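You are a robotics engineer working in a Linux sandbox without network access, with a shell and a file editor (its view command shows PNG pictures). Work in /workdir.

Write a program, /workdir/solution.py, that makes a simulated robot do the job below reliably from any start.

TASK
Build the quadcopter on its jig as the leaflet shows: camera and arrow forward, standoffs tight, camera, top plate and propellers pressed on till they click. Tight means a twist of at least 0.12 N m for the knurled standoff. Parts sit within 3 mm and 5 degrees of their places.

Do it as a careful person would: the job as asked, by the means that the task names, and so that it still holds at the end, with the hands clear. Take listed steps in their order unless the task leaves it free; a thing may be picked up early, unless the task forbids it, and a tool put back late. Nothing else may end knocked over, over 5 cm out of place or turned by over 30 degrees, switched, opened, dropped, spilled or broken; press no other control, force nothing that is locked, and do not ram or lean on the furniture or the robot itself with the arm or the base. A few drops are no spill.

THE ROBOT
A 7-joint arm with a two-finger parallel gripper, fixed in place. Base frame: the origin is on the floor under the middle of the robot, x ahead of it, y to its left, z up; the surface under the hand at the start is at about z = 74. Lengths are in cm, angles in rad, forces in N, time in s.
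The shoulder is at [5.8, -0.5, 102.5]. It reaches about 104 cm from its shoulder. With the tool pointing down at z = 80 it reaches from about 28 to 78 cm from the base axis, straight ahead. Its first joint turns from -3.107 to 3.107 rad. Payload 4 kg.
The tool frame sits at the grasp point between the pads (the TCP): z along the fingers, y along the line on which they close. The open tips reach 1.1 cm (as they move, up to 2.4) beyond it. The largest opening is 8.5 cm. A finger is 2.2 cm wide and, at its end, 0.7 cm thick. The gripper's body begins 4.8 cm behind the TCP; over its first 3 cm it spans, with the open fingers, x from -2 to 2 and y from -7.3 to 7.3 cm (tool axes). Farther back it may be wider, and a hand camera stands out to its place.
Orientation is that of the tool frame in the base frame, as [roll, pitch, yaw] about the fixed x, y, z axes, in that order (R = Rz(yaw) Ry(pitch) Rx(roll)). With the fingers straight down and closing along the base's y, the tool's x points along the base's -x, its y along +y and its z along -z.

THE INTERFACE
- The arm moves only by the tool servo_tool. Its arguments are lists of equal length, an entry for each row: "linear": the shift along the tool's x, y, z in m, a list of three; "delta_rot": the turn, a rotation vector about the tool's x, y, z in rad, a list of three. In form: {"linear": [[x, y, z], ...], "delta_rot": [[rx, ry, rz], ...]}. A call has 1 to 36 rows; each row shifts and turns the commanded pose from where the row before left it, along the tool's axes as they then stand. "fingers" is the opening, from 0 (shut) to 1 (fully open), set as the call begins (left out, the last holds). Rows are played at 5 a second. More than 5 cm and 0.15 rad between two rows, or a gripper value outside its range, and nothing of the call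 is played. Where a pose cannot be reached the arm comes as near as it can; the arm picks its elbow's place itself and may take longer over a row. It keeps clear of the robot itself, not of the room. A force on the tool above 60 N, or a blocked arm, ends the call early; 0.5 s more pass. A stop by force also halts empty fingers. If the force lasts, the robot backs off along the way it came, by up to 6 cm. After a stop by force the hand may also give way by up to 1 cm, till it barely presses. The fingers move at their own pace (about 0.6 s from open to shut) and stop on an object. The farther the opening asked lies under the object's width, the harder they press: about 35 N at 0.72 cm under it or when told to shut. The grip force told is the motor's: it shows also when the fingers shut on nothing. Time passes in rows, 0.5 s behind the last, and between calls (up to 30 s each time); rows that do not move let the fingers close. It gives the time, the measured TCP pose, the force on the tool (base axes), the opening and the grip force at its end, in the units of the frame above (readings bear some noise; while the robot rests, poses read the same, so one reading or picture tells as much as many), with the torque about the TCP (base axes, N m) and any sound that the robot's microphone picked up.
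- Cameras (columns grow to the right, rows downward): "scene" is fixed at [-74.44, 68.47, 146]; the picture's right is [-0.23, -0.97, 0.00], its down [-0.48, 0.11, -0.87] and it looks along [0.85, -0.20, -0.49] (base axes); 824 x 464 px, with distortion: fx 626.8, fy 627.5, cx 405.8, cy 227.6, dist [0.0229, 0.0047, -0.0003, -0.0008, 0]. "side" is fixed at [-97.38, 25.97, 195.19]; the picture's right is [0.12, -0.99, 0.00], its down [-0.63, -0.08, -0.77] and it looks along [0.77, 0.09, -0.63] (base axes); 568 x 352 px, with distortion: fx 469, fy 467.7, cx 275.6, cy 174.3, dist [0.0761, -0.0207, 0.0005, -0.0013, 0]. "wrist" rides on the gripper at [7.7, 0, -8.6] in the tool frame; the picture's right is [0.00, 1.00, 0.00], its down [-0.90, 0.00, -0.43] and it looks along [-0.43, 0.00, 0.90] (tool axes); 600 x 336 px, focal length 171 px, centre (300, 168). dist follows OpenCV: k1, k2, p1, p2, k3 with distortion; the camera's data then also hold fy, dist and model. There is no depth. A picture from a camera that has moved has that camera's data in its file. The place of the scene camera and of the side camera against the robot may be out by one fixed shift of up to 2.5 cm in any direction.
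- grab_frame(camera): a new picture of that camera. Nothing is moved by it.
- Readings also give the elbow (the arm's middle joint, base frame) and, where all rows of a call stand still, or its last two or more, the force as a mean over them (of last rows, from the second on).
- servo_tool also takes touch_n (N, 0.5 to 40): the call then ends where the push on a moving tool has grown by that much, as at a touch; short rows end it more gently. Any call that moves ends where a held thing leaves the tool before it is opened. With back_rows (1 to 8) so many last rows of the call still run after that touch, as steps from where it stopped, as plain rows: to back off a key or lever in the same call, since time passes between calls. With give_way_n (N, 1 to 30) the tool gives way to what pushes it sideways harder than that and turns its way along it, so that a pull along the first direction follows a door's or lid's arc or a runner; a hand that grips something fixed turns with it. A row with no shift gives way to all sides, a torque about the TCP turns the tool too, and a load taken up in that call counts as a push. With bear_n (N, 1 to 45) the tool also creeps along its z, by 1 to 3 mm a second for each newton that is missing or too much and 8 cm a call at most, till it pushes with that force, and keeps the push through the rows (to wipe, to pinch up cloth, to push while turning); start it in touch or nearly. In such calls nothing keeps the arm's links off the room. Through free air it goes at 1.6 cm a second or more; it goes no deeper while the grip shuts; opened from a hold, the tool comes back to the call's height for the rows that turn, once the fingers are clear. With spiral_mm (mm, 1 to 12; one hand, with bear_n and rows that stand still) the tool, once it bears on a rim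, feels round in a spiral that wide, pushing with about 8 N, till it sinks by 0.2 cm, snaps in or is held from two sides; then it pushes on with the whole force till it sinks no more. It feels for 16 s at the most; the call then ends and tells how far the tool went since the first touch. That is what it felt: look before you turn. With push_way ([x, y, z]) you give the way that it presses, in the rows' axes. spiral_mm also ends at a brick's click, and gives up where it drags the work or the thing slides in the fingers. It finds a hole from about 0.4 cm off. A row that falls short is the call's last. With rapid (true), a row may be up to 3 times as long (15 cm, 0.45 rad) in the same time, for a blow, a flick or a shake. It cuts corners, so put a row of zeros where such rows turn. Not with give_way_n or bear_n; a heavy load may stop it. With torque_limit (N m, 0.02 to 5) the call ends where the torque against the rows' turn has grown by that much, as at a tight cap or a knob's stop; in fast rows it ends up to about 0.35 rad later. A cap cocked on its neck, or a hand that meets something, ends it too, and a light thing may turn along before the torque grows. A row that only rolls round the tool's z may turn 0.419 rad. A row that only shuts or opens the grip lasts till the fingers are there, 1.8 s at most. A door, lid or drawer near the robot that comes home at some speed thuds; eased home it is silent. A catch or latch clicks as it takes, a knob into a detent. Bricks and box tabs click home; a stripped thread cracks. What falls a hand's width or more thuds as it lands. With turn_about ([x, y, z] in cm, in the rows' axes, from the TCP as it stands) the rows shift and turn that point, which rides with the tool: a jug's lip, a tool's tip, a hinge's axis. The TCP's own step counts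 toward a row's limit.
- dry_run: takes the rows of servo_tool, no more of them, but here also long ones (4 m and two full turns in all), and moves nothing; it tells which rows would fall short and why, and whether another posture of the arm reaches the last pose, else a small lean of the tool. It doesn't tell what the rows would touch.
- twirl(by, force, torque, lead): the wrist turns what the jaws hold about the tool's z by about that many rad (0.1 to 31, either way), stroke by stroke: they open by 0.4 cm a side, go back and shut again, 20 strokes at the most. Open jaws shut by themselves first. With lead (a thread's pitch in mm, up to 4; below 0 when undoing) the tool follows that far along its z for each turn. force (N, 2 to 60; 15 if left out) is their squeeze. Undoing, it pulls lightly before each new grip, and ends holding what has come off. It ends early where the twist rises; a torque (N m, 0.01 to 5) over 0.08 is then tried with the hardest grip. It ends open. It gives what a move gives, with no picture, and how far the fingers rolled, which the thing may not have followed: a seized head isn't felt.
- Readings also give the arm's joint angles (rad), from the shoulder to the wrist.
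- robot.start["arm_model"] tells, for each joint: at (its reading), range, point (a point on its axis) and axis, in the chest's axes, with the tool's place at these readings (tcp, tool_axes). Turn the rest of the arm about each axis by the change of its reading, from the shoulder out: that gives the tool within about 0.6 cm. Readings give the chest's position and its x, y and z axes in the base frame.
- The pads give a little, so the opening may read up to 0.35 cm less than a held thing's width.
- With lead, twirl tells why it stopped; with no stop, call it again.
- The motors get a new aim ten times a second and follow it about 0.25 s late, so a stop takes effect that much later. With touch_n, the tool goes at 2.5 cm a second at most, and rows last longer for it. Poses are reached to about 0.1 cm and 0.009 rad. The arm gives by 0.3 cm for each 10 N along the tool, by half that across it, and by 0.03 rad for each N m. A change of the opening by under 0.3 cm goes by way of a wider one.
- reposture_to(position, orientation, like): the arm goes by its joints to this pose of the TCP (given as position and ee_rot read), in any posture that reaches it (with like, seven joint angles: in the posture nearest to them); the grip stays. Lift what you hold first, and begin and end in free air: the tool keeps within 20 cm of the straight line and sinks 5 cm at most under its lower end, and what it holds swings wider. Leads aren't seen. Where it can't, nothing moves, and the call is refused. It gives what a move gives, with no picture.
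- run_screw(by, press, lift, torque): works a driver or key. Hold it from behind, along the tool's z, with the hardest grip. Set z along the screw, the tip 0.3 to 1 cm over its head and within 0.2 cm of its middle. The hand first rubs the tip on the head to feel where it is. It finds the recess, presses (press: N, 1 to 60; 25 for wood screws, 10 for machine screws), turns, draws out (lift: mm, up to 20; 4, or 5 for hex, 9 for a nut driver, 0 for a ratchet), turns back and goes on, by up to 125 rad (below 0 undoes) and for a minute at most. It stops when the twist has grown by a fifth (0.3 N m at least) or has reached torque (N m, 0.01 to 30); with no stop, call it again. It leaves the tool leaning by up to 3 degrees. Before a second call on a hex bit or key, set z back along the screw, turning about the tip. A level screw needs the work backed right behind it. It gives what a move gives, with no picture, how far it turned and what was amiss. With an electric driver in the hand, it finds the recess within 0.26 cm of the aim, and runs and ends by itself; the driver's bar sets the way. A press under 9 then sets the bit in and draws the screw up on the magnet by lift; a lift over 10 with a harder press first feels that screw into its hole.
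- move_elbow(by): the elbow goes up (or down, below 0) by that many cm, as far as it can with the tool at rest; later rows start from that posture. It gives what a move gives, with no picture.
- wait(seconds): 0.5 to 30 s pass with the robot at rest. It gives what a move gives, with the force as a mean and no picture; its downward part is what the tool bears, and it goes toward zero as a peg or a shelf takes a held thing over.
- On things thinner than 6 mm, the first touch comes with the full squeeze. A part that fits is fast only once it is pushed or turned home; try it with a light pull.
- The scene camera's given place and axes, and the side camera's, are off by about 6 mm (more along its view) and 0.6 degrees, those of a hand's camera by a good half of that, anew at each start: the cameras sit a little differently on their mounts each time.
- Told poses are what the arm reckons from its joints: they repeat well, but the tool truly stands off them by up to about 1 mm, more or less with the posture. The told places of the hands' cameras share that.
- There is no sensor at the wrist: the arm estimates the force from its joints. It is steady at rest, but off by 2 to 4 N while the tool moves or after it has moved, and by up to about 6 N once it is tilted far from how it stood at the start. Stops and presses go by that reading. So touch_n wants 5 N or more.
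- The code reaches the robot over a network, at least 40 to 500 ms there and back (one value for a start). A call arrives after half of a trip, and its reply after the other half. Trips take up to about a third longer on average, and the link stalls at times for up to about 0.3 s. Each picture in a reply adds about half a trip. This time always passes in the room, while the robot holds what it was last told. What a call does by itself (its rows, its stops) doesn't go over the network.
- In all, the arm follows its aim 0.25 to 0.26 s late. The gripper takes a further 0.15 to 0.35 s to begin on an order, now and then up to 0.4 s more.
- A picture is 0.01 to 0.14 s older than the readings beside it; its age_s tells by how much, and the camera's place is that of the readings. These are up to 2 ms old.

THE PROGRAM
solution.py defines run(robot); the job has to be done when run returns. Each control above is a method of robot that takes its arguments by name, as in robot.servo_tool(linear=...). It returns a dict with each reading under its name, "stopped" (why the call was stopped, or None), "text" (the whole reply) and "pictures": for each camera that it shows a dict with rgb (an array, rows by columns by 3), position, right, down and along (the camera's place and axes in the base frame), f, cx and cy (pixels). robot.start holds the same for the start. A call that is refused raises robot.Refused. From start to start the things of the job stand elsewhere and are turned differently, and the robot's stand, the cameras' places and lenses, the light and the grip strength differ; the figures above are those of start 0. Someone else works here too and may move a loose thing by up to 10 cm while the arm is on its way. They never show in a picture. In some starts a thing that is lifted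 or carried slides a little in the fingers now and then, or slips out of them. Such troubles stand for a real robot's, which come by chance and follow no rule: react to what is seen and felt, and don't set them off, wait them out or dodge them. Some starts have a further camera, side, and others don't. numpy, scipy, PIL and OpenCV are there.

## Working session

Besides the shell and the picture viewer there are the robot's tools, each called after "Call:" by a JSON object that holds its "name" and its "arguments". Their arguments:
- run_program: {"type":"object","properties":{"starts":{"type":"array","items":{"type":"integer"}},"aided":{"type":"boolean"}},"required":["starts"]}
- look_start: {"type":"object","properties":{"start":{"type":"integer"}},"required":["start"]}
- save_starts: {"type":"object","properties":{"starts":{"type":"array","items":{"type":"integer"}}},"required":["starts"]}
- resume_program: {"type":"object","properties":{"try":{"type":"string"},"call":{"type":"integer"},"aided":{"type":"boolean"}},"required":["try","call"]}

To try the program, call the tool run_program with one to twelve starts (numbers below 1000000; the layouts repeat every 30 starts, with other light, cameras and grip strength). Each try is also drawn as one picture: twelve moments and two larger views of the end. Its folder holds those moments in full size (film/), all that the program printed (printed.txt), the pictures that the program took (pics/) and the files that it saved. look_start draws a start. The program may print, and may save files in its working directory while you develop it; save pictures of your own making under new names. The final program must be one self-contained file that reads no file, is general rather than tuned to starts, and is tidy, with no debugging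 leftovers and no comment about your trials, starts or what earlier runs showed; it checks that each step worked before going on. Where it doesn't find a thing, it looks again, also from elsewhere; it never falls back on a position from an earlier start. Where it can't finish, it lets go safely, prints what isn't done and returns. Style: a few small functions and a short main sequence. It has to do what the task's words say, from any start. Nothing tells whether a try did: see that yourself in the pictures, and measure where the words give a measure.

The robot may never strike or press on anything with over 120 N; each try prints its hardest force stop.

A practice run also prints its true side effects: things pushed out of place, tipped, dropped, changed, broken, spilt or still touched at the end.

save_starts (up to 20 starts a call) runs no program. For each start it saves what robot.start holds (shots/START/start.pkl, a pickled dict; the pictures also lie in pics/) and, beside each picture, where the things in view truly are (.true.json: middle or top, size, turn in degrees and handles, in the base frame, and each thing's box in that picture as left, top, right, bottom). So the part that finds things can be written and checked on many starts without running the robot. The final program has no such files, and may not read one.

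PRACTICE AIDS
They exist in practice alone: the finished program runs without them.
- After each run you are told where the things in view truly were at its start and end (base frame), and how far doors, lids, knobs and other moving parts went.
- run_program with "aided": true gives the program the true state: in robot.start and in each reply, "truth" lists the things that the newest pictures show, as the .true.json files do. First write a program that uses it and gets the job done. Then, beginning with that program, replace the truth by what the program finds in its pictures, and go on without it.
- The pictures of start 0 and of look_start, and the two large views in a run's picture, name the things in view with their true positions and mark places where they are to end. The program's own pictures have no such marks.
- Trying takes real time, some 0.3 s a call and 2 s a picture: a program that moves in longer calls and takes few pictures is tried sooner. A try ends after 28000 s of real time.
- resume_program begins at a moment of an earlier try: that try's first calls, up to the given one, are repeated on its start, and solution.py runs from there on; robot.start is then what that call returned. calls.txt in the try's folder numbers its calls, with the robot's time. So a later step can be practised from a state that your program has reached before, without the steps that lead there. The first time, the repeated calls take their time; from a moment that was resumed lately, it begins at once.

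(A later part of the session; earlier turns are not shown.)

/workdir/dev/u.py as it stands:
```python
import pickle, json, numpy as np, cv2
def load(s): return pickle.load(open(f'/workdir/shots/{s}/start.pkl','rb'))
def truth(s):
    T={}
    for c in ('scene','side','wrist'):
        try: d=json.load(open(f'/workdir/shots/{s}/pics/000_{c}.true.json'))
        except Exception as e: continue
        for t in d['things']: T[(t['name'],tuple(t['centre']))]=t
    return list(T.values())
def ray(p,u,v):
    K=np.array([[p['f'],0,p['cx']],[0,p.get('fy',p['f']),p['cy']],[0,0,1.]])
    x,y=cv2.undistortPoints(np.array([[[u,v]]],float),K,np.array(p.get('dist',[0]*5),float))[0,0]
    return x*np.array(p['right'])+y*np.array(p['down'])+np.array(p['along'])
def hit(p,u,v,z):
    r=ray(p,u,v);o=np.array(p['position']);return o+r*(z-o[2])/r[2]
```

Call:
{"name": "run_program", "arguments": {"starts": [0], "aided": true}}

```text
start 0: the program ran to its end; ended at 13 s after 14 calls; force stops 0; side effects: none; picture: runs/003_start0/film.png
truly, at the start (base frame, cm): studded bottom plate middle [68.4, 33.1, 77.7], turned -45.0 degrees; red motor arm middle [35.2, 20.6, 75.2], turned -43.0 degrees; blue motor arm middle [26.8, 53.1, 76.9], turned 77.0 degrees; red motor arm middle [18.3, 78.5, 75.6], turned 56.0 degrees; blue motor arm middle [45.1, 48.5, 76.2], turned 10.0 degrees; clamp plate middle [63.9, 11.3, 76.1], turned 77.0 degrees; blue speed controller board middle [54.5, 21.4, 75.6], turned -45.0 degrees; green flight controller board middle [61.4, 13.1, 75.0], turned -59.0 degrees; knurled standoff middle [22.0, 63.6, 75.6], turned 86.0 degrees; knurled standoff middle [45.5, 75.2, 75.6], turned -13.0 degrees; knurled standoff middle [40.8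, 57.5, 75.6], turned 144.0 degrees; knurled standoff middle [24.2, 69.0, 74.7], turned 1.0 degrees; orange nose camera middle [40.7, 26.8, 75.1], turned 58.0 degrees; antenna top plate middle [84.4, 4.6, 74.9], turned 16.0 degrees; red propeller middle [6.7, 56.2, 74.8], turned 70.0 degrees; blue propeller middle [50.7, 33.2, 75.4], turned -11.0 degrees
truly, at the end (base frame, cm): studded bottom plate middle [68.4, 33.1, 77.7], turned -45.0 degrees; red motor arm middle [35.2, 20.6, 75.2], turned -43.0 degrees; blue motor arm middle [26.8, 53.1, 76.9], turned 77.0 degrees; red motor arm middle [18.3, 78.5, 75.6], turned 56.0 degrees; blue motor arm middle [45.1, 48.5, 76.2], turned 10.0 degrees; clamp plate middle [63.9, 11.3, 76.1], turned 77.0 degrees; blue speed controller board middle [54.5, 21.4, 75.6], turned -45.0 degrees; green flight controller board middle [61.4, 13.1, 75.0], turned -59.0 degrees; knurled standoff middle [22.0, 63.6, 75.6], turned 86.0 degrees; knurled standoff middle [45.5, 75.2, 75.6], turned -13.0 degrees; knurled standoff middle [40.8, 57.5, 75.6], turned 144.0 degrees; knurled standoff middle [24.2, 69.0, 74.7], turned 1.0 degrees; orange nose camera middle [40.7, 26.8, 75.1], turned 58.0 degrees; antenna top plate middle [84.4, 4.6, 74.9], turned 16.0 degrees; red propeller middle [6.7, 56.2, 74.8], turned 70.0 degrees; blue propeller middle [50.7, 33.2, 75.4], turned -11.0 degrees
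, 0.787, 0.691, 1.705, 2.805]
elbow: [38.29, 20.11, 120.39]
joints allow a turn about the tool's z of: [6.283, -0.349]
chest position: [0.0, 0.0, 102.48]
chest axes: [[1.0, 0.0001, 0.0], [-0.0001, 1.0, 0.0], [0.0, 0.0, 1.0]]
time_s: 5.5
position: [60.33, 51.28, 98.09]
ee_rot: [-3.142, 0.428, -2.319]
contact_force: [-1.2, -0.9, 1.7]
ft_torque: [-0.11, -0.32, 0.03]
gripper_width: 8.52
grip_force: 0.0
joint angles: [0.428, 0.977, -0.942, 0.878, 0.862, 1.143, 2.834]
elbow: [37.8, 13.6, 126.39]
joints allow a turn about the tool's z of: [6.283, -0.175]
chest position: [0.0, 0.0, 102.48]
chest axes: [[1.0, -0.0001, 0.0], [0.0001, 1.0, 0.0], [0.0, 0.0, 1.0]]
time_s: 6.8
position: [59.08, 61.46, 95.7]
ee_rot: [-3.14, 0.428, -2.321]
contact_force: [0.7, -1.3, 1.1]
ft_torque: [0.0, -0.25, -0.03]
gripper_width: 8.52
grip_force: 0.0
joint angles: [0.721, 1.157, -0.871, 0.436, 0.883, 1.269, 2.899]
elbow: [35.31, 24.79, 119.8]
joints allow a turn about the tool's z of: [6.109, -0.175]
chest position: [0.0, 0.0, 102.48]
chest axes: [[1.0, 0.0, 0.0], [0.0, 1.0, 0.0], [0.0, 0.0, 1.0]]
time_s: 9.7
position: [69.7, 51.16, 95.46]
ee_rot: [3.14, 0.433, -2.328]
contact_force: [0.9, -0.5, 1.7]
ft_torque: [-0.03, 0.01, -0.01]
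gripper_width: 8.52
grip_force: 0.0
joint angles: [0.503, 1.316, -1.737, 0.38, 1.662, 1.438, 3.061]
elbow: [42.19, 18.39, 113.71]
out of reach, approached as far as the arm can: row 4 (row 4: joint 7 at its end (1 is at the shoulder); short by 1.0 cm and 0.0 rad)
joints allow a turn about the tool's z of: [6.109, 0.0]
chest position: [0.0, 0.0, 102.48]
chest axes: [[1.0, 0.0, 0.0], [0.0, 1.0, 0.0], [0.0, 0.0, 1.0]]
time_s: 11.0
position: [67.3, 47.14, 87.63]
ee_rot: [3.141, 0.435, -2.318]
contact_force: [-0.1, 1.0, 1.2]
ft_torque: [-0.2, -0.13, 0.23]
gripper_width: 8.52
grip_force: 0.1
joint angles: [0.255, 1.431, -1.71, 0.906, 1.695, 1.358, 2.791]
elbow: [46.6, 9.3, 108.99]
joints allow a turn about the tool's z of: [5.934, -0.175]
chest position: [0.0, 0.0, 102.48]
chest axes: [[1.0, 0.0, 0.0], [0.0, 1.0, 0.0], [0.0, 0.0, 1.0]]
time_s: 12.6
position: [55.79, 57.99, 87.49]
ee_rot: [-3.138, 0.424, -2.325]
contact_force: [-1.1, -1.5, 0.3]
ft_torque: [0.15, -0.31, 0.14]
gripper_width: 8.52
grip_force: 0.2
joint angles: [0.482, 1.412, -1.665, 0.951, 1.745, 1.398, 2.512]
elbow: [43.32, 18.1, 109.79]
joints allow a turn about the tool's z of: [5.585, -0.524]
chest position: [0.0, 0.0, 102.48]
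chest axes: [[1.0, 0.0001, 0.0], [-0.0001, 1.0, 0.0], [0.0, 0.0, 1.0]]
```

```bash
cd /workdir; ls -R runs/003_start0 | head -60; head -c 3500 runs/003_start0/printed.txt; cat runs/003_start0/calls.txt | cut -c1-200; ls
```

```text
runs/003_start0:
calls.txt
film
film.png
l0.pkl
l1.pkl
l2.pkl
l3.pkl
l4.pkl
pics
printed.txt
solution.py
v0.pkl
v1.pkl

runs/003_start0/film:
00_0s.png
01_0s.png
02_6s.png
03_6s.png
04_6s.png
05_6s.png
06_11s.png
07_11s.png
08_11s.png
09_11s.png
10_13s.png
11_13s.png

runs/003_start0/pics:
000_scene.json
000_scene.png
000_side.json
000_side.png
000_wrist.json
000_wrist.png
002_wrist.json
002_wrist.png
004_wrist.json
004_wrist.png
007_wrist.json
007_wrist.png
009_wrist.json
009_wrist.png
011_wrist.json
011_wrist.png
014_wrist.json
014_wrist.png
016_wrist.json
016_wrist.png
dict_keys(['stopped', 'text', 'time_s', 'position', 'ee_rot', 'contact_force', 'ft_torque', 'gripper_width', 'grip_force', 'joint angles', 'elbow', 'chest position', 'chest axes', 'truth', 'pictures', 'arm_model'])
dict_keys(['stopped', 'text', 'time_s', 'position', 'ee_rot', 'contact_force', 'ft_torque', 'gripper_width', 'grip_force', 'joint angles', 'elbow', "joints allow a turn about the tool's z of", 'chest position', 'chest axes', 'truth', 'pictures']) time_s: 1.8
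position: [45.05, 30.01, 105.01]
ee_rot: [-3.138, -0.002, -2.323]
contact_force: [-1.7, 1.1, 0.8]
ft_torque: [-0.3, -0.56, 0.13]
gripper_width: 8.52
grip_force: 0.1
joint angles: [0.105, 0.665, -1.1, 1.243, 0.585, 1.562, 2.854]
elbow: [31.4, 1.79, 136.01]
joints allow a turn about the tool's z of: [6.283, -0.524]
chest position: [0.0, -0.01, 102.48]
chest axes: [[1.0, 0.0001, 0.0], [-0.0001, 1.0, 0.0001], [0.0, -0.0001, 1.0]] 1.362489938735962
dict_keys(['stopped', 'text', 'taken', 'truth', 'pictures']) taken 2.4481890201568604
time_s: 3.8
position: [44.83, 42.97, 87.36]
ee_rot: [3.14, -0.269, -2.32]
contact_force: [-0.1, 1.0, 0.7]
ft_torque: [-0.1, 0.13, 0.26]
gripper_width: 8.52
grip_force: 0.1
joint angles: [0.576, 1.141, -0.878, 0.787, 0.691, 1.705, 2.805]
elbow: [38.29, 20.11, 120.39]
joints allow a turn about the tool's z of: [6.283, -0.349]
chest position: [0.0, 0.0, 102.48]
chest axes: [[1.0, 0.0001, 0.0], [-0.0001, 1.0, 0.0], [0.0, 0.0, 1.0]]
time_s: 5.5
position: [60.33, 51.28, 98.09]
ee_rot: [-3.142, 0.428, -2.319]
contact_force: [-1.2, -0.9, 1.7]
ft_torque: [-0.11, -0.32, 0.03]
gripper_width: 8.52
grip_force: 0.0
joint angles: [0.428, 0.977, -0.942, 0.878, 0.862, 1.143, 2.834]
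elbow: [37.8, 13.6, 126.39]
joints allow a turn about the tool's z of: [6.283, -0.175]
chest position: [0.0, 0.0, 102.48]
chest axes: [[1.0, -0.0001, 0.0], [0.0001, 1.0, 0.0], [0.0, 0.0, 1.0]]
time_s: 6.8
position: [59.08, 61.46, 95.7]
ee_rot: [-3.14, 0.428, -2.321]
contact_force: [0.7, -1.3, 1.1]
ft_torque: [0.0, -0.25, -0.03]
gripper_width: 8.52
grip_force: 0.0
joint angles: [0.721, 1.157, -0.871, 0.436, 0.883, 1.269, 2.899]
elbow: [35.31, 24.79, 119.8]
joints allow a turn about the tool's z of: [6.109, -0.175]
chest position: [0.0, 0.0, 102.48]
chest axes: [[1.0, 0.0, 0.0], [0.0, 1.0, 0.0], [0.0, 0.0, 1.0]]
time_s: 9.7
position: [69.7, 51.16, 95.46]
ee_rot: [3.14, 0.433, -2.328]
contact_force: [0.9, -0.5, 1.7]
ft_torque: [-0.03, 0.01, -0.01]
gripper_width: 8.52
grip_force: 0.0
joint angles: [0.503, 1.316, -1.737, 0.38, 1.662, 1.438, 3.061]
elbow: [42.19, 18.39, 113.71]
out of reach, approached as far as the arm can: row 4 (row 4: joint 7 at its end (1 is at the shoulder); short by 1.0 cm and 0.0 rad)
joints allow a turn about the tool's z of: [6.109, 0.0]
chest position: [0.0, 0.0, 102.48]
chest axes: [[1.0, 0.0, 0.0], [0.0, 1.0, 0.0], [0.0, 0.0, 1.0]]
time_s: 11.0
position: [67.3, 47.14, 87.63]
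ee_rot: [3.141, 0.435, -2.318]
contact_force: [-0.1, 1.0, 1.2]
ft_torque: [-0.2, -0.13, 0.23]
gripper_width: 8.52
grip_force: 0.1
joint angles: [0.255, 1.431, -1.71, 0.906, 1.695, 1.358, 2.791]
elbow: [46.6, 9.3, 108.99]
joints allow a turn about the tool's z of: [5.934, -0.175]
chest position: [0.0, 0.0, 102.48]
chest axes: [[1.0, 0.0, 0.0], [0.0, 1.0, 0.0], [0.0, 0.0, 1.0]]
time_s: 12.6
position: [55.79, 57.99, 87.49]
ee_rot: [-3.138, 0.424, -2.325]
contact_force: [-1.1, -1.5, 0.3]
ft_torque: [0.15, -0.31, 0.14]
gripper_width: 8.52
grip_force: 0.2
joint angles: [0.482, 1.412, -1.665, 0.951, 1 1.8 s servo_tool
2 1.8 s grab_frame
3 3.8 s servo_tool
4 3.8 s grab_frame
5 5.5 s servo_tool
6 5.6 s grab_frame
7 6.8 s servo_tool
8 6.8 s grab_frame
9 9.7 s servo_tool
10 9.8 s grab_frame
11 11.0 s servo_tool
12 11.1 s grab_frame
13 12.6 s servo_tool
14 12.7 s grab_frame
dev
pics
runs
shots
solution.py
start0
```

```bash
cd /workdir; python3 -c "
import cv2,pickle,numpy as np
ims=[cv2.resize(pickle.load(open(f'runs/003_start0/{n}.pkl','rb'))['pictures']['wrist']['rgb'][...,::-1],None,fx=1.6,fy=1.6,interpolation=cv2.INTER_CUBIC) for n in ['v1','l0','l1','l2','l3','l4']]
cv2.imwrite('/tmp/a.png',np.vstack([np.hstack(ims[i:i+2]) for i in (0,2,4)]))
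print(pickle.load(open(f'runs/003_start0/v1.pkl','rb'))['truth'])
"
```

```text
[{'name': 'studded bottom plate', 'centre': [68.4, 33.1, 77.7], 'size': [9.0, 9.0, 4.9], 'yaw': -45.0, 'tilt': 13, 'foot_top_z': [73.9, 81.5]}, {'name': 'red motor arm', 'centre': [35.2, 20.6, 75.2], 'size': [14.3, 3.2, 3.2], 'yaw': -43.0, 'tilt': 96, 'foot_top_z': [73.0, 77.3]}, {'name': 'blue motor arm', 'centre': [26.8, 53.1, 76.9], 'size': [14.3, 3.2, 3.2], 'yaw': 77.0, 'tilt': 10, 'foot_top_z': [74.4, 79.4]}, {'name': 'red motor arm', 'centre': [18.3, 78.5, 75.6], 'size': [14.3, 3.2, 3.2], 'yaw': 56.0, 'tilt': 0, 'foot_top_z': [74.0, 77.2]}, {'name': 'blue motor arm', 'centre': [45.1, 48.5, 76.2], 'size': [14.3, 3.2, 3.2], 'yaw': 10.0, 'tilt': 0, 'foot_top_z': [74.6, 77.8]}, {'name': 'clamp plate', 'centre': [63.9, 11.3, 76.1], 'size': [9.0, 11.5, 2.2], 'yaw': 77.0, 'tilt': 12, 'foot_top_z': [73.5, 78.7]}, {'name': 'blue speed controller board', 'centre': [54.5, 21.4, 75.6], 'size': [3.7, 4.5, 0.8], 'yaw': -45.0, 'tilt': 0, 'foot_top_z': [75.2, 76.0]}, {'name': 'green flight controller board', 'centre': [61.4, 13.1, 75.0], 'size': [3.7, 3.7, 0.8], 'yaw': -59.0, 'tilt': 18, 'foot_top_z': [74.0, 76.0]}, {'name': 'knurled standoff', 'centre': [22.0, 63.6, 75.6], 'size': [1.6, 1.6, 3.2], 'yaw': 86.0, 'tilt': 0, 'foot_top_z': [74.0, 77.2]}, {'name': 'knurled standoff', 'centre': [45.5, 75.2, 75.6], 'size': [1.6, 1.6, 3.2], 'yaw': -13.0, 'tilt': 0, 'foot_top_z': [74.0, 77.2]}, {'name': 'knurled standoff', 'centre': [40.8, 57.5, 75.6], 'size': [1.6, 1.6, 3.2], 'yaw': 144.0, 'tilt': 0, 'foot_top_z': [74.0, 77.2]}, {'name': 'knurled standoff', 'centre': [24.2, 69.0, 74.7], 'size': [1.6, 1.6, 3.2], 'yaw': 1.0, 'tilt': 90, 'foot_top_z': [73.7, 75.8]}, {'name': 'orange nose camera', 'centre': [40.7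, 26.8, 75.1], 'size': [1.9, 3.1, 2.2], 'yaw': 58.0, 'tilt': 0, 'foot_top_z': [74.0, 76.2]}, {'name': 'antenna top plate', 'centre': [84.4, 4.6, 74.9], 'size': [8.6, 8.6, 1.8], 'yaw': 16.0, 'tilt': 0, 'foot_top_z': [74.0, 75.7]}, {'name': 'red propeller', 'centre': [6.7, 56.2, 74.8], 'size': [12.7, 1.8, 1.7], 'yaw': 70.0, 'tilt': 0, 'foot_top_z': [74.0, 75.7]}, {'name': 'blue propeller', 'centre': [50.7, 33.2, 75.4], 'size': [12.7, 1.8, 1.7], 'yaw': -11.0, 'tilt': 0, 'foot_top_z': [74.6, 76.3]}]
```

View /tmp/a.png

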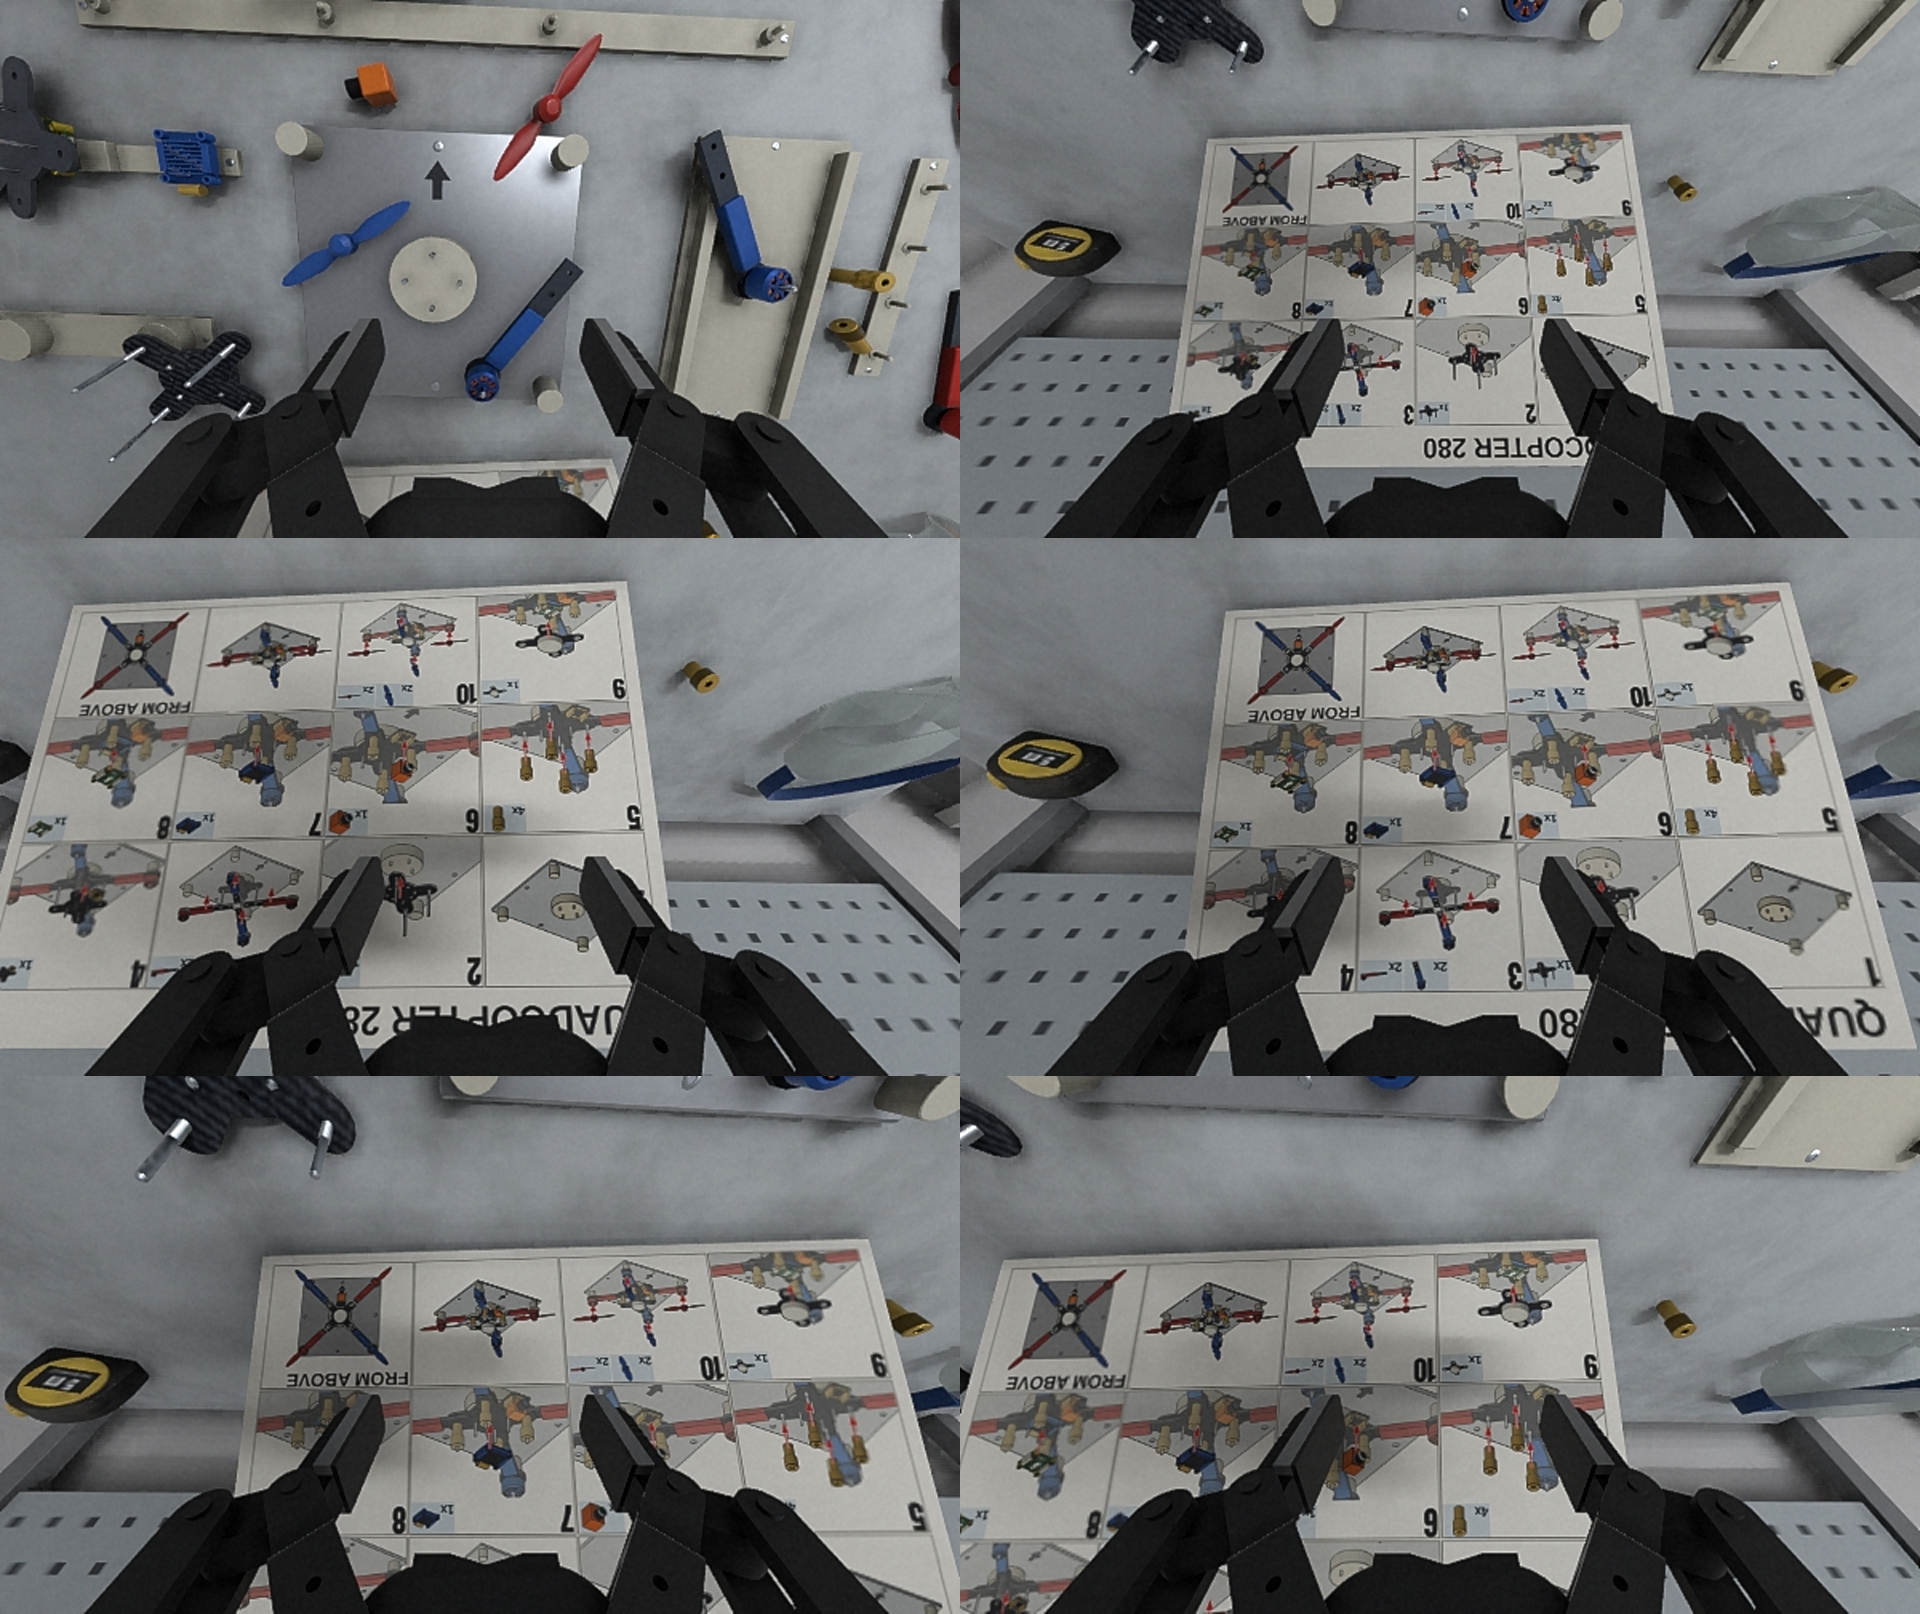

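View /workdir/runs/003_start0/film.png

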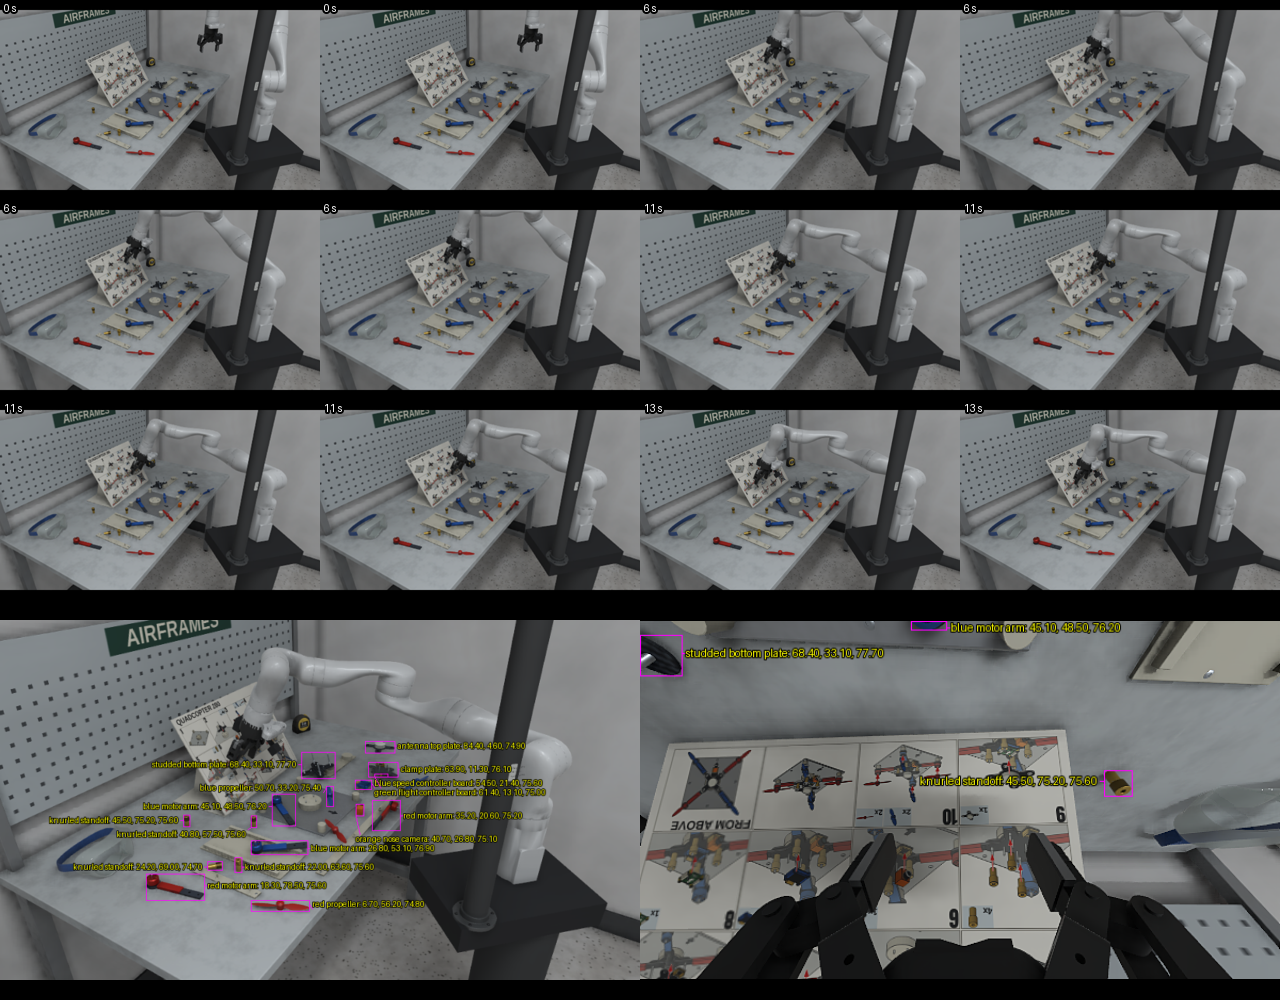

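```bash
cd /workdir; cat >> dev/u.py <<'E'
def W(path): return pickle.load(open(path,'rb'))['pictures']['wrist']
def tri(obs):
    A=np.zeros((3,3));b=np.zeros(3)
    for p,u,v in obs:
        r=ray(p,u,v);r/=np.linalg.norm(r);M=np.eye(3)-np.outer(r,r);A+=M;b+=M@p['position']
    return np.linalg.solve(A,b)
def proj(p,X):
    d=np.asarray(X,float)-p['position'];z=d@p['along']
    return np.stack([p['cx']+p['f']*(d@p['right'])/z,p['cy']+p['f']*(d@p['down'])/z],-1)
def sheet(ims,cols,path,fx=1):
    ims=[cv2.resize(np.ascontiguousarray(i),None,fx=fx,fy=fx,interpolation=cv2.INTER_CUBIC) for i in ims]
    h=max(i.shape[0] for i in ims);w=max(i.shape[1] for i in ims)
    ims=[np.pad(i,((0,h-i.shape[0]),(0,w-i.shape[1]),(0,0))) for i in ims]
    while len(ims)%cols: ims.append(ims[0]*0)
    cv2.imwrite(path,np.vstack([np.hstack(ims[i:i+cols]) for i in range(0,len(ims),cols)])[...,::-1])
E
python3 - <<'E'
import sys; sys.path.insert(0,'/workdir/dev')
from u import *
a,b=W('runs/003_start0/l1.pkl'),W('runs/003_start0/l2.pkl')
s=cv2.SIFT_create()
up=lambda p:cv2.resize(p['rgb'],None,fx=2,fy=2)
k1,d1=s.detectAndCompute(up(a),None);k2,d2=s.detectAndCompute(up(b),None)
m=[x for x,y in cv2.BFMatcher().knnMatch(d1,d2,k=2) if x.distance<.7*y.distance]
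p1=np.array([k1[x.queryIdx].pt for x in m])/2;p2=np.array([k2[x.trainIdx].pt for x in m])/2
ok=np.linalg.norm(p1-p2,axis=1)>20;p1=p1[ok];p2=p2[ok]
H,i=cv2.findHomography(p1,p2,cv2.RANSAC,1.5);i=i.ravel()>0
X=np.array([tri([(a,*u),(b,*v)]) for u,v in zip(p1[i],p2[i])]);c=X.mean(0);n=np.linalg.svd(X-c)[2][2];n*=np.sign(n[2]);print(len(X),c,n,np.std((X-c)@n))
def on(p,u,v):
    r=ray(p,u,v);return p['position']+r*((c-p['position'])@n)/(r@n)
print(on(a,45.6,41.9),on(a,391.9,26.9),on(b,(1916-960)/1.6,(1050-538)/1.6))
E
```

```text
501 [65.80654427 55.8055984  84.65731278] [-0.56978987 -0.64803025  0.50536749] 0.04396233229352472
[78.80254305 36.82474034 74.97093243] [47.09022533 64.50139739 74.7056872 ] [ 57.18687655  75.98094182 100.80958534]
```

```bash
cd /workdir; python3 - <<'E'
import sys; sys.path.insert(0,'/workdir/dev')
from u import *
from scipy.spatial.transform import Rotation as Ro
ims=[]
for s in range(30):
    d=load(s);w=d['pictures']['wrist'];g=w['rgb'].astype(float).mean(2)
    R=Ro.from_euler('xyz',d['ee_rot']).as_matrix()
    if s<12: ims.append(w['rgb'][185:336,170:430])
    m=cv2.GaussianBlur(g,(0,0),.5)
    # top of palm and finger tips
    print(s,np.round(R.T@(w['position']-d['position']),2),np.round(R.T@w['right'],4),'palm',np.argmax(np.diff(m[280:320,275:285].mean(1))*-1)+280,'L',np.argmax(np.diff(m[212:218,225:260].mean(0)))+225,'R',np.argmin(np.diff(m[212:218,345:380].mean(0)))+345, round(g.mean()))
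sheet(ims,4,'/tmp/a.png',1.8)
E
```

```text
0 [ 7.79 -0.05 -8.63] [-2.1e-03  1.0e+00  2.0e-04] palm 298 L 239 R 362 101
1 [ 7.76 -0.01 -8.62] [-6.0e-04  1.0e+00  1.1e-03] palm 291 L 253 R 352 122
2 [ 7.74 -0.11 -8.64] [-0.001  1.     0.002] palm 299 L 242 R 366 101
3 [ 7.54  0.03 -8.64] [-3.e-04  1.e+00  1.e-04] palm 309 L 236 R 363 101
4 [ 7.6  -0.1  -8.65] [-1.0e-04  1.0e+00 -1.6e-03] palm 280 L 238 R 354 112
5 [ 7.72 -0.08 -8.63] [-1.5e-03  1.0e+00  6.0e-04] palm 305 L 240 R 363 131
6 [ 7.68  0.13 -8.63] [0.0011 1.     0.0012] palm 282 L 242 R 356 105
7 [ 7.61 -0.08 -8.63] [-2.e-04  1.e+00  2.e-04] palm 298 L 243 R 364 100
8 [ 7.65 -0.1  -8.62] [ 3.0e-04  1.0e+00 -1.8e-03] palm 285 L 238 R 355 105
9 [ 7.59  0.03 -8.61] [-0.0017  1.     -0.001 ] palm 280 L 240 R 357 113
10 [ 7.63 -0.05 -8.63] [-3.e-03  1.e+00 -1.e-04] palm 285 L 239 R 352 104
11 [ 7.6  -0.07 -8.63] [1.5e-03 1.0e+00 3.0e-04] palm 289 L 235 R 355 96
12 [ 7.75  0.06 -8.56] [-0.0014  1.     -0.001 ] palm 295 L 247 R 358 102
13 [ 7.64  0.07 -8.64] [ 2.0e-04  1.0e+00 -1.6e-03] palm 306 L 235 R 360 109
14 [ 7.81 -0.03 -8.66] [-9.0e-04  1.0e+00  1.4e-03] palm 304 L 233 R 358 84
15 [ 7.65  0.11 -8.65] [-1.e-04  1.e+00 -3.e-04] palm 311 L 244 R 368 95
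16 [ 7.71 -0.09 -8.6 ] [0.0011 1.     0.0022] palm 301 L 242 R 362 87
17 [ 7.6   0.06 -8.63] [-4.e-04  1.e+00  5.e-04] palm 289 L 241 R 362 110
18 [ 7.76 -0.12 -8.62] [ 4.e-04  1.e+00 -5.e-04] palm 280 L 238 R 350 124
19 [ 7.56  0.02 -8.63] [3.e-04 1.e+00 5.e-04] palm 290 L 240 R 357 107
20 [ 7.59 -0.11 -8.64] [-1.2e-03  1.0e+00  2.0e-04] palm 290 L 238 R 357 118
21 [ 7.64  0.07 -8.63] [ 1.1e-03  1.0e+00 -7.0e-04] palm 286 L 247 R 363 80
22 [ 7.64  0.13 -8.65] [-3.e-04  1.e+00 -7.e-04] palm 281 L 245 R 359 116
23 [ 7.71  0.11 -8.62] [-0.0011  1.      0.0013] palm 283 L 238 R 352 100
24 [ 7.58 -0.12 -8.65] [-1.4e-03  1.0e+00 -8.0e-04] palm 301 L 244 R 366 91
25 [ 7.65 -0.13 -8.63] [ 0.      1.     -0.0012] palm 301 L 241 R 355 110
26 [ 7.79 -0.04 -8.61] [ 6.e-04  1.e+00 -6.e-04] palm 280 L 246 R 361 102
27 [ 7.6   0.01 -8.62] [-7.e-04  1.e+00  6.e-04] palm 308 L 241 R 358 98
28 [ 7.78  0.05 -8.63] [-1.0e-04  1.0e+00 -1.8e-03] palm 291 L 243 R 363 105
29 [ 7.73  0.07 -8.62] [ 4.e-04  1.e+00 -0.e+00] palm 288 L 242 R 359 107
```

View /tmp/a.png

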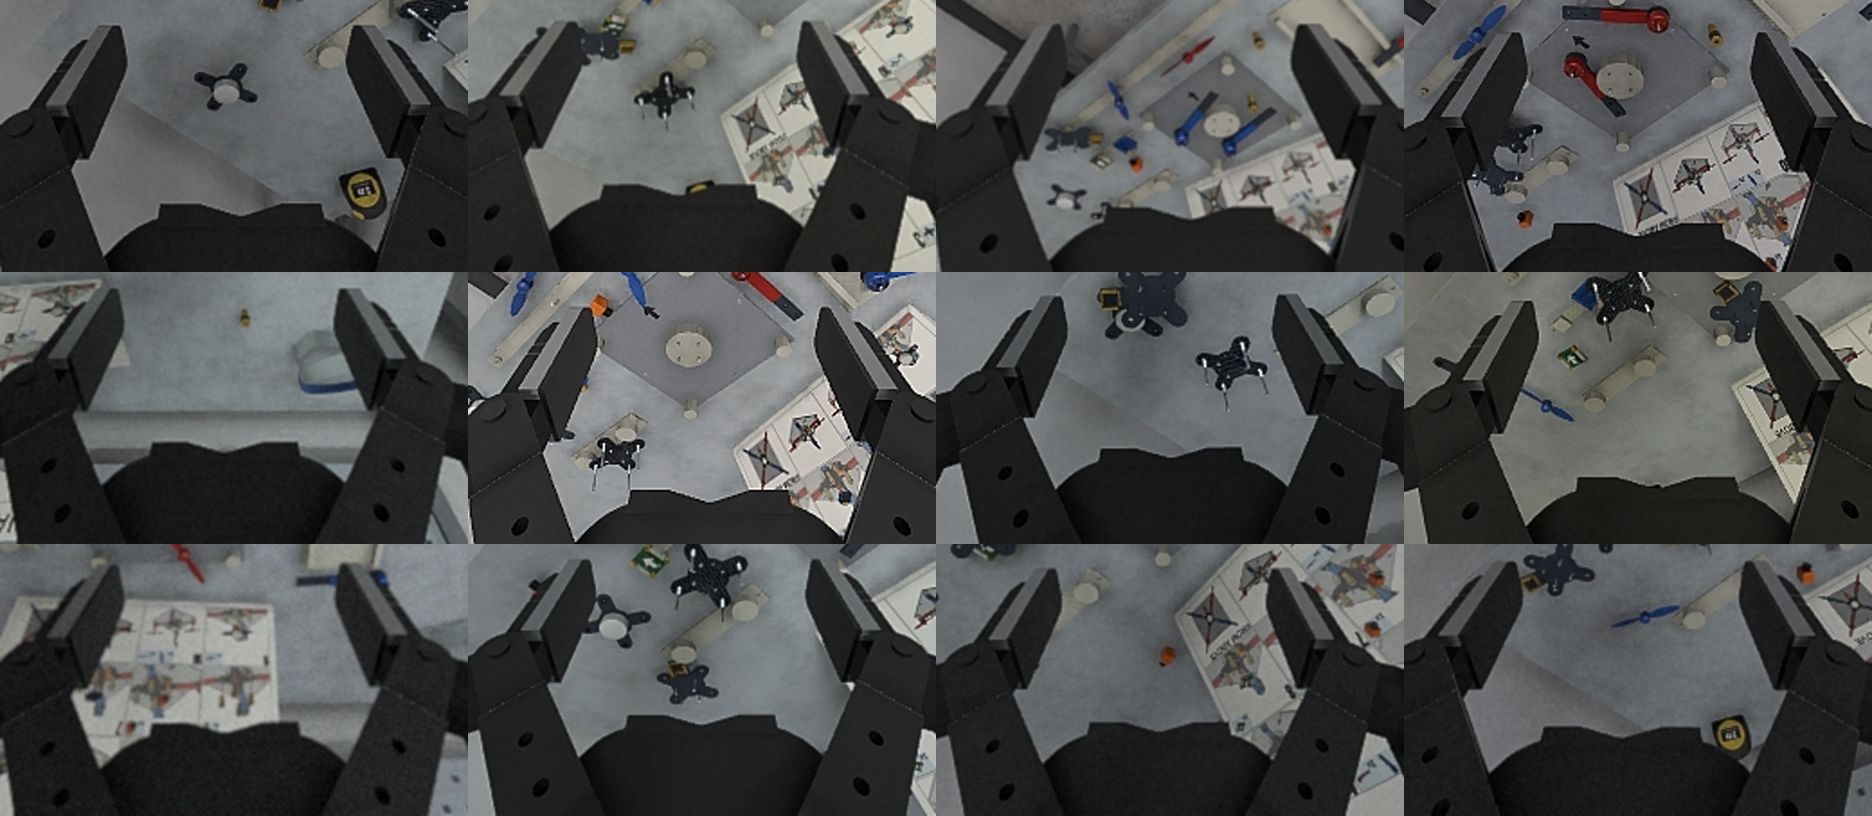

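```bash
cd /workdir && cat > dev/x_base.py <<'E'
import numpy as np, cv2, json, pickle, time
from scipy.spatial.transform import Rotation as Ro
UP=np.array([0,0,1.]); D0=np.diag([1.,-1,-1])
def rot(v): return Ro.from_rotvec(np.array(v,float)).as_matrix()
def wrap(a): return (a+np.pi)%(2*np.pi)-np.pi
def az(p): return np.arctan2(p[1],p[0]-6)
def tool(psi,lean=0.):
    # psi: heading of tool x (camera side); lean>0 swings the fingers toward the camera's side (camera rises)
    return rot(UP*psi)@rot([0,-lean,0])@D0
def split(R):
    z=-R[:,2]; c=np.cross(UP,z); s=np.linalg.norm(c); sw=c/max(s,1e-9)*np.arctan2(s,z[2]); x=rot(-sw)@R[:,0]
    return sw,np.arctan2(x[1],x[0])
class Arm:
    def __init__(s, robot):
        s.r=robot; s.upd(robot.start); s.n=0; s.shots={}
    def upd(s,o):
        s.last=o; s.p=np.array(o['position'],float); s.R=Ro.from_euler('xyz',o['ee_rot']).as_matrix(); s.q=np.array(o['joint angles']); return o
    def rows(s,P,**k):
        L=[];D=[];p,R=s.p,s.R
        for p2,R2 in P:
            L.append(list(R.T@(p2-p)/100)); D.append(list(Ro.from_matrix(R.T@R2).as_rotvec())); p,R=p2,R2
        for i in range(0,len(L),36):
            o=s.upd(s.r.servo_tool(linear=L[i:i+36],delta_rot=D[i:i+36],**k))
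        if 'reach' in o['text'] or o['stopped']: print('!!',o['stopped'],[l for l in o['text'].split('\n') if 'reach' in l],s.q)
        return o
    def path(s,p0,R0,q7,p,R,step,rstep):
        sw0,a0=split(R0); sw1,a1=split(R)
        a0=az(p0)+q7+wrap(a0-az(p0)-q7); a1=az(p)+wrap(a1-az(p))
        n=max(1,int(np.ceil(max(np.linalg.norm(p-p0)/step,(abs(a1-a0)+np.linalg.norm(sw1-sw0))/rstep))))
        return [(p0+(p-p0)*t,rot(sw0+(sw1-sw0)*t)@tool(a0+(a1-a0)*t)) for t in np.arange(1,n+1)/n],a1-az(p)
    def go(s,p,R=None,step=4.5,rstep=0.14,via=None,**k):
        R=s.R if R is None else R; p=np.array(p,float); P=[]; p0,R0,q7=s.p,s.R,s.q[6]
        W=[(p,R)] if via is None else [(np.r_[s.p[:2],max(via,s.p[2])],s.R),(np.r_[p[:2],max(via,p[2])],R),(p,R)]
        for p1,R1 in W:
            Q,q7=s.path(p0,R0,q7,p1,R1,step,rstep); P+=Q; p0,R0=p1,R1
        return s.rows(P,**k)
    def pic(s,name,cam='wrist'):
        o=s.r.grab_frame(camera=cam); d=dict(o['pictures'][cam]); d.update(p=s.p,R=s.R,q=s.q,w=s.last['gripper_width'],truth=o.get('truth'))
        s.shots[name]=d; pickle.dump(d,open(f'{name}.pkl','wb')); return d
CAM=np.array([7.7,0,-8.6])
def view(target,psi,lean,ztcp,off=0.):
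    # camera stands off cm (toward heading psi) from the target
    R=tool(psi,lean); c=R@CAM; p=np.array(target,float)+off*np.array([np.cos(psi),np.sin(psi),0])-c; p[2]=ztcp
    return p,R
E
cat dev/x_base.py > solution.py; cat >> solution.py <<'E'
def run(robot):
    a=Arm(robot); T={}
    for t in robot.start['truth']: T.setdefault(t['name'],[]).append(t)
    print(robot.start['truth'])
    jig=np.array([36.,43,76])
    for i,rel in enumerate([2.6,1.3,0,-1.3,-2.6]):
        a.go(*view(jig,az(jig)+rel,0.0,88,4),via=90); a.pic(f'jig{i}')
    for name,k,key,z in [('studded bottom plate',0,'bot',82.5),('blue motor arm',1,'arm',80.5),('blue speed controller board',0,'esc',79),('green flight controller board',0,'fc',79),('antenna top plate',0,'top',78.5),('clamp plate',0,'clamp',78.5),('orange nose camera',0,'cam',78.5),('red propeller',0,'prop',78.5),('knurled standoff',0,'so',79.5)]:
        c=np.array(T[name][k]['centre']); print(key,c,T[name][k])
        far=np.hypot(c[0]-6,c[1])>62
        for i,(rel,lean,off) in enumerate([(2.7,-.15,1),(2.2,-.15,8),(1.2,0,7),(-1.2,0,7),(-2.2,-.15,8),(-2.7,-.15,0)] if far else [(2.7,-.15,0),(2.3,-.15,8),(1.2,-.15,8),(0,-.15,8),(-1.2,-.15,8),(-2.3,-.15,8),(-2.3,-.15,0)]):
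            a.go(*view(c,az(c)+rel,lean,z,off),via=84); a.pic(f'{key}{i}')
E
python3 - <<'E'
import sys; sys.path.insert(0,'/workdir/dev')
from u import *
p=load(22)['pictures']['scene']
print(hit(p,120+477/1.7,100+(1335-1122)/1.7,77))
for t in truth(22): print(t['name'],t['centre'],t['yaw'],t['tilt'])
E
```

```text
[39.57283676 45.16660218 77.        ]
studded bottom plate [39.3, 52.4, 77.0] -137.0 0
red motor arm [37.2, 36.2, 76.2] -47.0 0
blue motor arm [25.3, 42.9, 76.2] -119.0 0
red motor arm [2.2, 67.7, 76.1] 153.0 4
blue motor arm [14.5, 76.6, 76.4] 138.0 6
clamp plate [62.1, 1.1, 75.1] 37.0 0
blue speed controller board [43.9, 25.0, 75.6] -45.0 0
green flight controller board [49.0, 31.5, 74.4] -68.0 0
knurled standoff [24.9, 52.9, 75.6] 120.0 0
knurled standoff [-5.4, 66.3, 75.6] -139.0 0
knurled standoff [28.6, 77.9, 75.6] -111.0 0
knurled standoff [15.5, 60.4, 76.1] -121.0 0
orange nose camera [77.7, 21.4, 75.1] 67.0 0
antenna top plate [60.6, 14.7, 74.9] -83.0 0
red propeller [-3.1, 58.0, 74.8] -40.0 0
blue propeller [27.7, 29.6, 75.0] 65.0 13
```

```bash
cd /workdir && sed -i "s/jig=np.array(\[36.,43,76\])/jig=np.array([39.,42,76])/; s/('blue motor arm',1,'arm',80.5)/('red motor arm',0,'arm',81)/" solution.py
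```

```text
(no output)
```

Call:
{"name": "run_program", "arguments": {"starts": [22], "aided": true}}

```text
start 22: the program ran to its end; ended at 294 s after 141 calls; force stops 0; side effects: none; picture: runs/004_start22/film.png
truly, at the start (base frame, cm): studded bottom plate middle [39.3, 52.4, 77.0], turned -137.0 degrees; red motor arm middle [37.2, 36.2, 76.2], turned -47.0 degrees; blue motor arm middle [25.3, 42.9, 76.2], turned -119.0 degrees; red motor arm middle [2.2, 67.7, 76.1], turned 153.0 degrees; blue motor arm middle [14.5, 76.6, 76.4], turned 138.0 degrees; clamp plate middle [62.1, 1.1, 75.1], turned 37.0 degrees; blue speed controller board middle [43.9, 25.0, 75.6], turned -45.0 degrees; green flight controller board middle [49.0, 31.5, 74.4], turned -68.0 degrees; knurled standoff middle [24.9, 52.9, 75.6], turned 120.0 degrees; knurled standoff middle [-5.4, 66.3, 75.6], turned -139.0 degrees; knurled standoff middle [28.6, 77.9, 75.6], turned -111.0 degrees; knurled standoff middle [15.5, 60.4, 76.1], turned -121.0 degrees; orange nose camera middle [77.7, 21.4, 75.1], turned 67.0 degrees; antenna top plate middle [60.6, 14.7, 74.9], turned -83.0 degrees; red propeller middle [-3.1, 58.0, 74.8], turned -40.0 degrees; blue propeller middle [27.7, 29.6, 75.0], turned 65.0 degrees
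truly, at the end (base frame, cm): studded bottom plate middle [39.3, 52.4, 77.0], turned -137.0 degrees; red motor arm middle [37.2, 36.2, 76.2], turned -47.0 degrees; blue motor arm middle [25.3, 42.9, 76.2], turned -119.0 degrees; red motor arm middle [2.2, 67.7, 76.1], turned 153.0 degrees; blue motor arm middle [14.5, 76.6, 76.4], turned 138.0 degrees; clamp plate middle [62.1, 1.1, 75.1], turned 37.0 degrees; blue speed controller board middle [43.9, 25.0, 75.6], turned -45.0 degrees; green flight controller board middle [49.0, 31.5, 74.4], turned -68.0 degrees; knurled standoff middle [24.9, 52.9, 75.6], turned 120.0 degrees; knurled standoff middle [-5.4, 66.3, 75.6], turned -139.0 degrees; knurled standoff middle [28.6, 77.9, 75.6], turned -111.0 degrees; knurled standoff middle [15.5, 60.4, 76.1], turned -121.0 degrees; orange nose camera middle [77.7, 21.4, 75.1], turned 67.0 degrees; antenna top plate middle [60.6, 14.7, 74.9], turned -83.0 degrees; red propeller middle [-3.1, 58.0, 74.8], turned -40.0 degrees; blue propeller middle [27.7, 29.6, 75.0], turned 65.0 degrees
d propeller', 'centre': [-3.1, 58.0, 74.8], 'size': [12.7, 1.8, 1.7], 'yaw': -40.0, 'tilt': 0, 'foot_top_z': [74.0, 75.7]}, {'name': 'blue propeller', 'centre': [27.7, 29.6, 75.0], 'size': [12.7, 1.8, 1.7], 'yaw': 65.0, 'tilt': 13, 'foot_top_z': [73.9, 76.2]}]
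bot [39.3 52.4 77. ] {'name': 'studded bottom plate', 'centre': [39.3, 52.4, 77.0], 'size': [9.0, 9.0, 4.9], 'yaw': -137.0, 'tilt': 0, 'foot_top_z': [74.6, 79.5]}
arm [37.2 36.2 76.2] {'name': 'red motor arm', 'centre': [37.2, 36.2, 76.2], 'size': [14.3, 3.2, 3.2], 'yaw': -47.0, 'tilt': 0, 'foot_top_z': [74.6, 77.8]}
esc [43.9 25.  75.6] {'name': 'blue speed controller board', 'centre': [43.9, 25.0, 75.6], 'size': [3.7, 4.5, 0.8], 'yaw': -45.0, 'tilt': 0, 'foot_top_z': [75.2, 76.0]}
fc [49.  31.5 74.4] {'name': 'green flight controller board', 'centre': [49.0, 31.5, 74.4], 'size': [3.7, 3.7, 0.8], 'yaw': -68.0, 'tilt': 0, 'foot_top_z': [74.0, 74.8]}
top [60.6 14.7 74.9] {'name': 'antenna top plate', 'centre': [60.6, 14.7, 74.9], 'size': [8.6, 8.6, 1.8], 'yaw': -83.0, 'tilt': 0, 'foot_top_z': [74.0, 75.7]}
clamp [62.1  1.1 75.1] {'name': 'clamp plate', 'centre': [62.1, 1.1, 75.1], 'size': [9.0, 11.5, 2.2], 'yaw': 37.0, 'tilt': 0, 'foot_top_z': [74.0, 76.2]}
cam [77.7 21.4 75.1] {'name': 'orange nose camera', 'centre': [77.7, 21.4, 75.1], 'size': [1.9, 3.1, 2.2], 'yaw': 67.0, 'tilt': 0, 'foot_top_z': [74.0, 76.2]}
!! None ['out of reach, approached as far as the arm can: row 1 (row 1: joint 4 at its end (1 is at the shoulder); short by 0.4 cm and 0.07 rad)'] [ 0.243  1.388  0.85   0.021 -0.827  1.599  1.482]
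!! None ['out of reach, approached as far as the arm can: row 4 (row 4: joint 4 at its end (1 is at the shoulder); short by 0.2 cm and 0.052 rad)'] [ 0.347  1.384  1.19   0.035 -1.08   1.665  2.026]
!! None ['out of reach, approached as far as the arm can: row 8 (row 8: joint 4 at its end (1 is at the shoulder); short by 0.2 cm and 0.122 rad)'] [ 0.344  1.386  1.464  0.026 -1.375  1.684  1.243]
!! None ['out of reach, approached as far as the arm can: row 3 (row 3: joint 4 at its end (1 is at the shoulder); short by 1.6 cm and 0.087 rad)'] [ 0.288  1.4    2.241  0.04  -2.367  1.679 -2.187]
prop [-3.1 58.  74.8] {'name': 'red propeller', 'centre': [-3.1, 58.0, 74.8], 'size': [12.7, 1.8, 1.7], 'yaw': -40.0, 'tilt': 0, 'foot_top_z': [74.0, 75.7]}
so [24.9 52.9 75.6] {'name': 'knurled standoff', 'centre': [24.9, 52.9, 75.6], 'size': [1.6, 1.6, 3.2], 'yaw': 120.0, 'tilt': 0, 'foot_top_z': [74.0, 77.2]}
```

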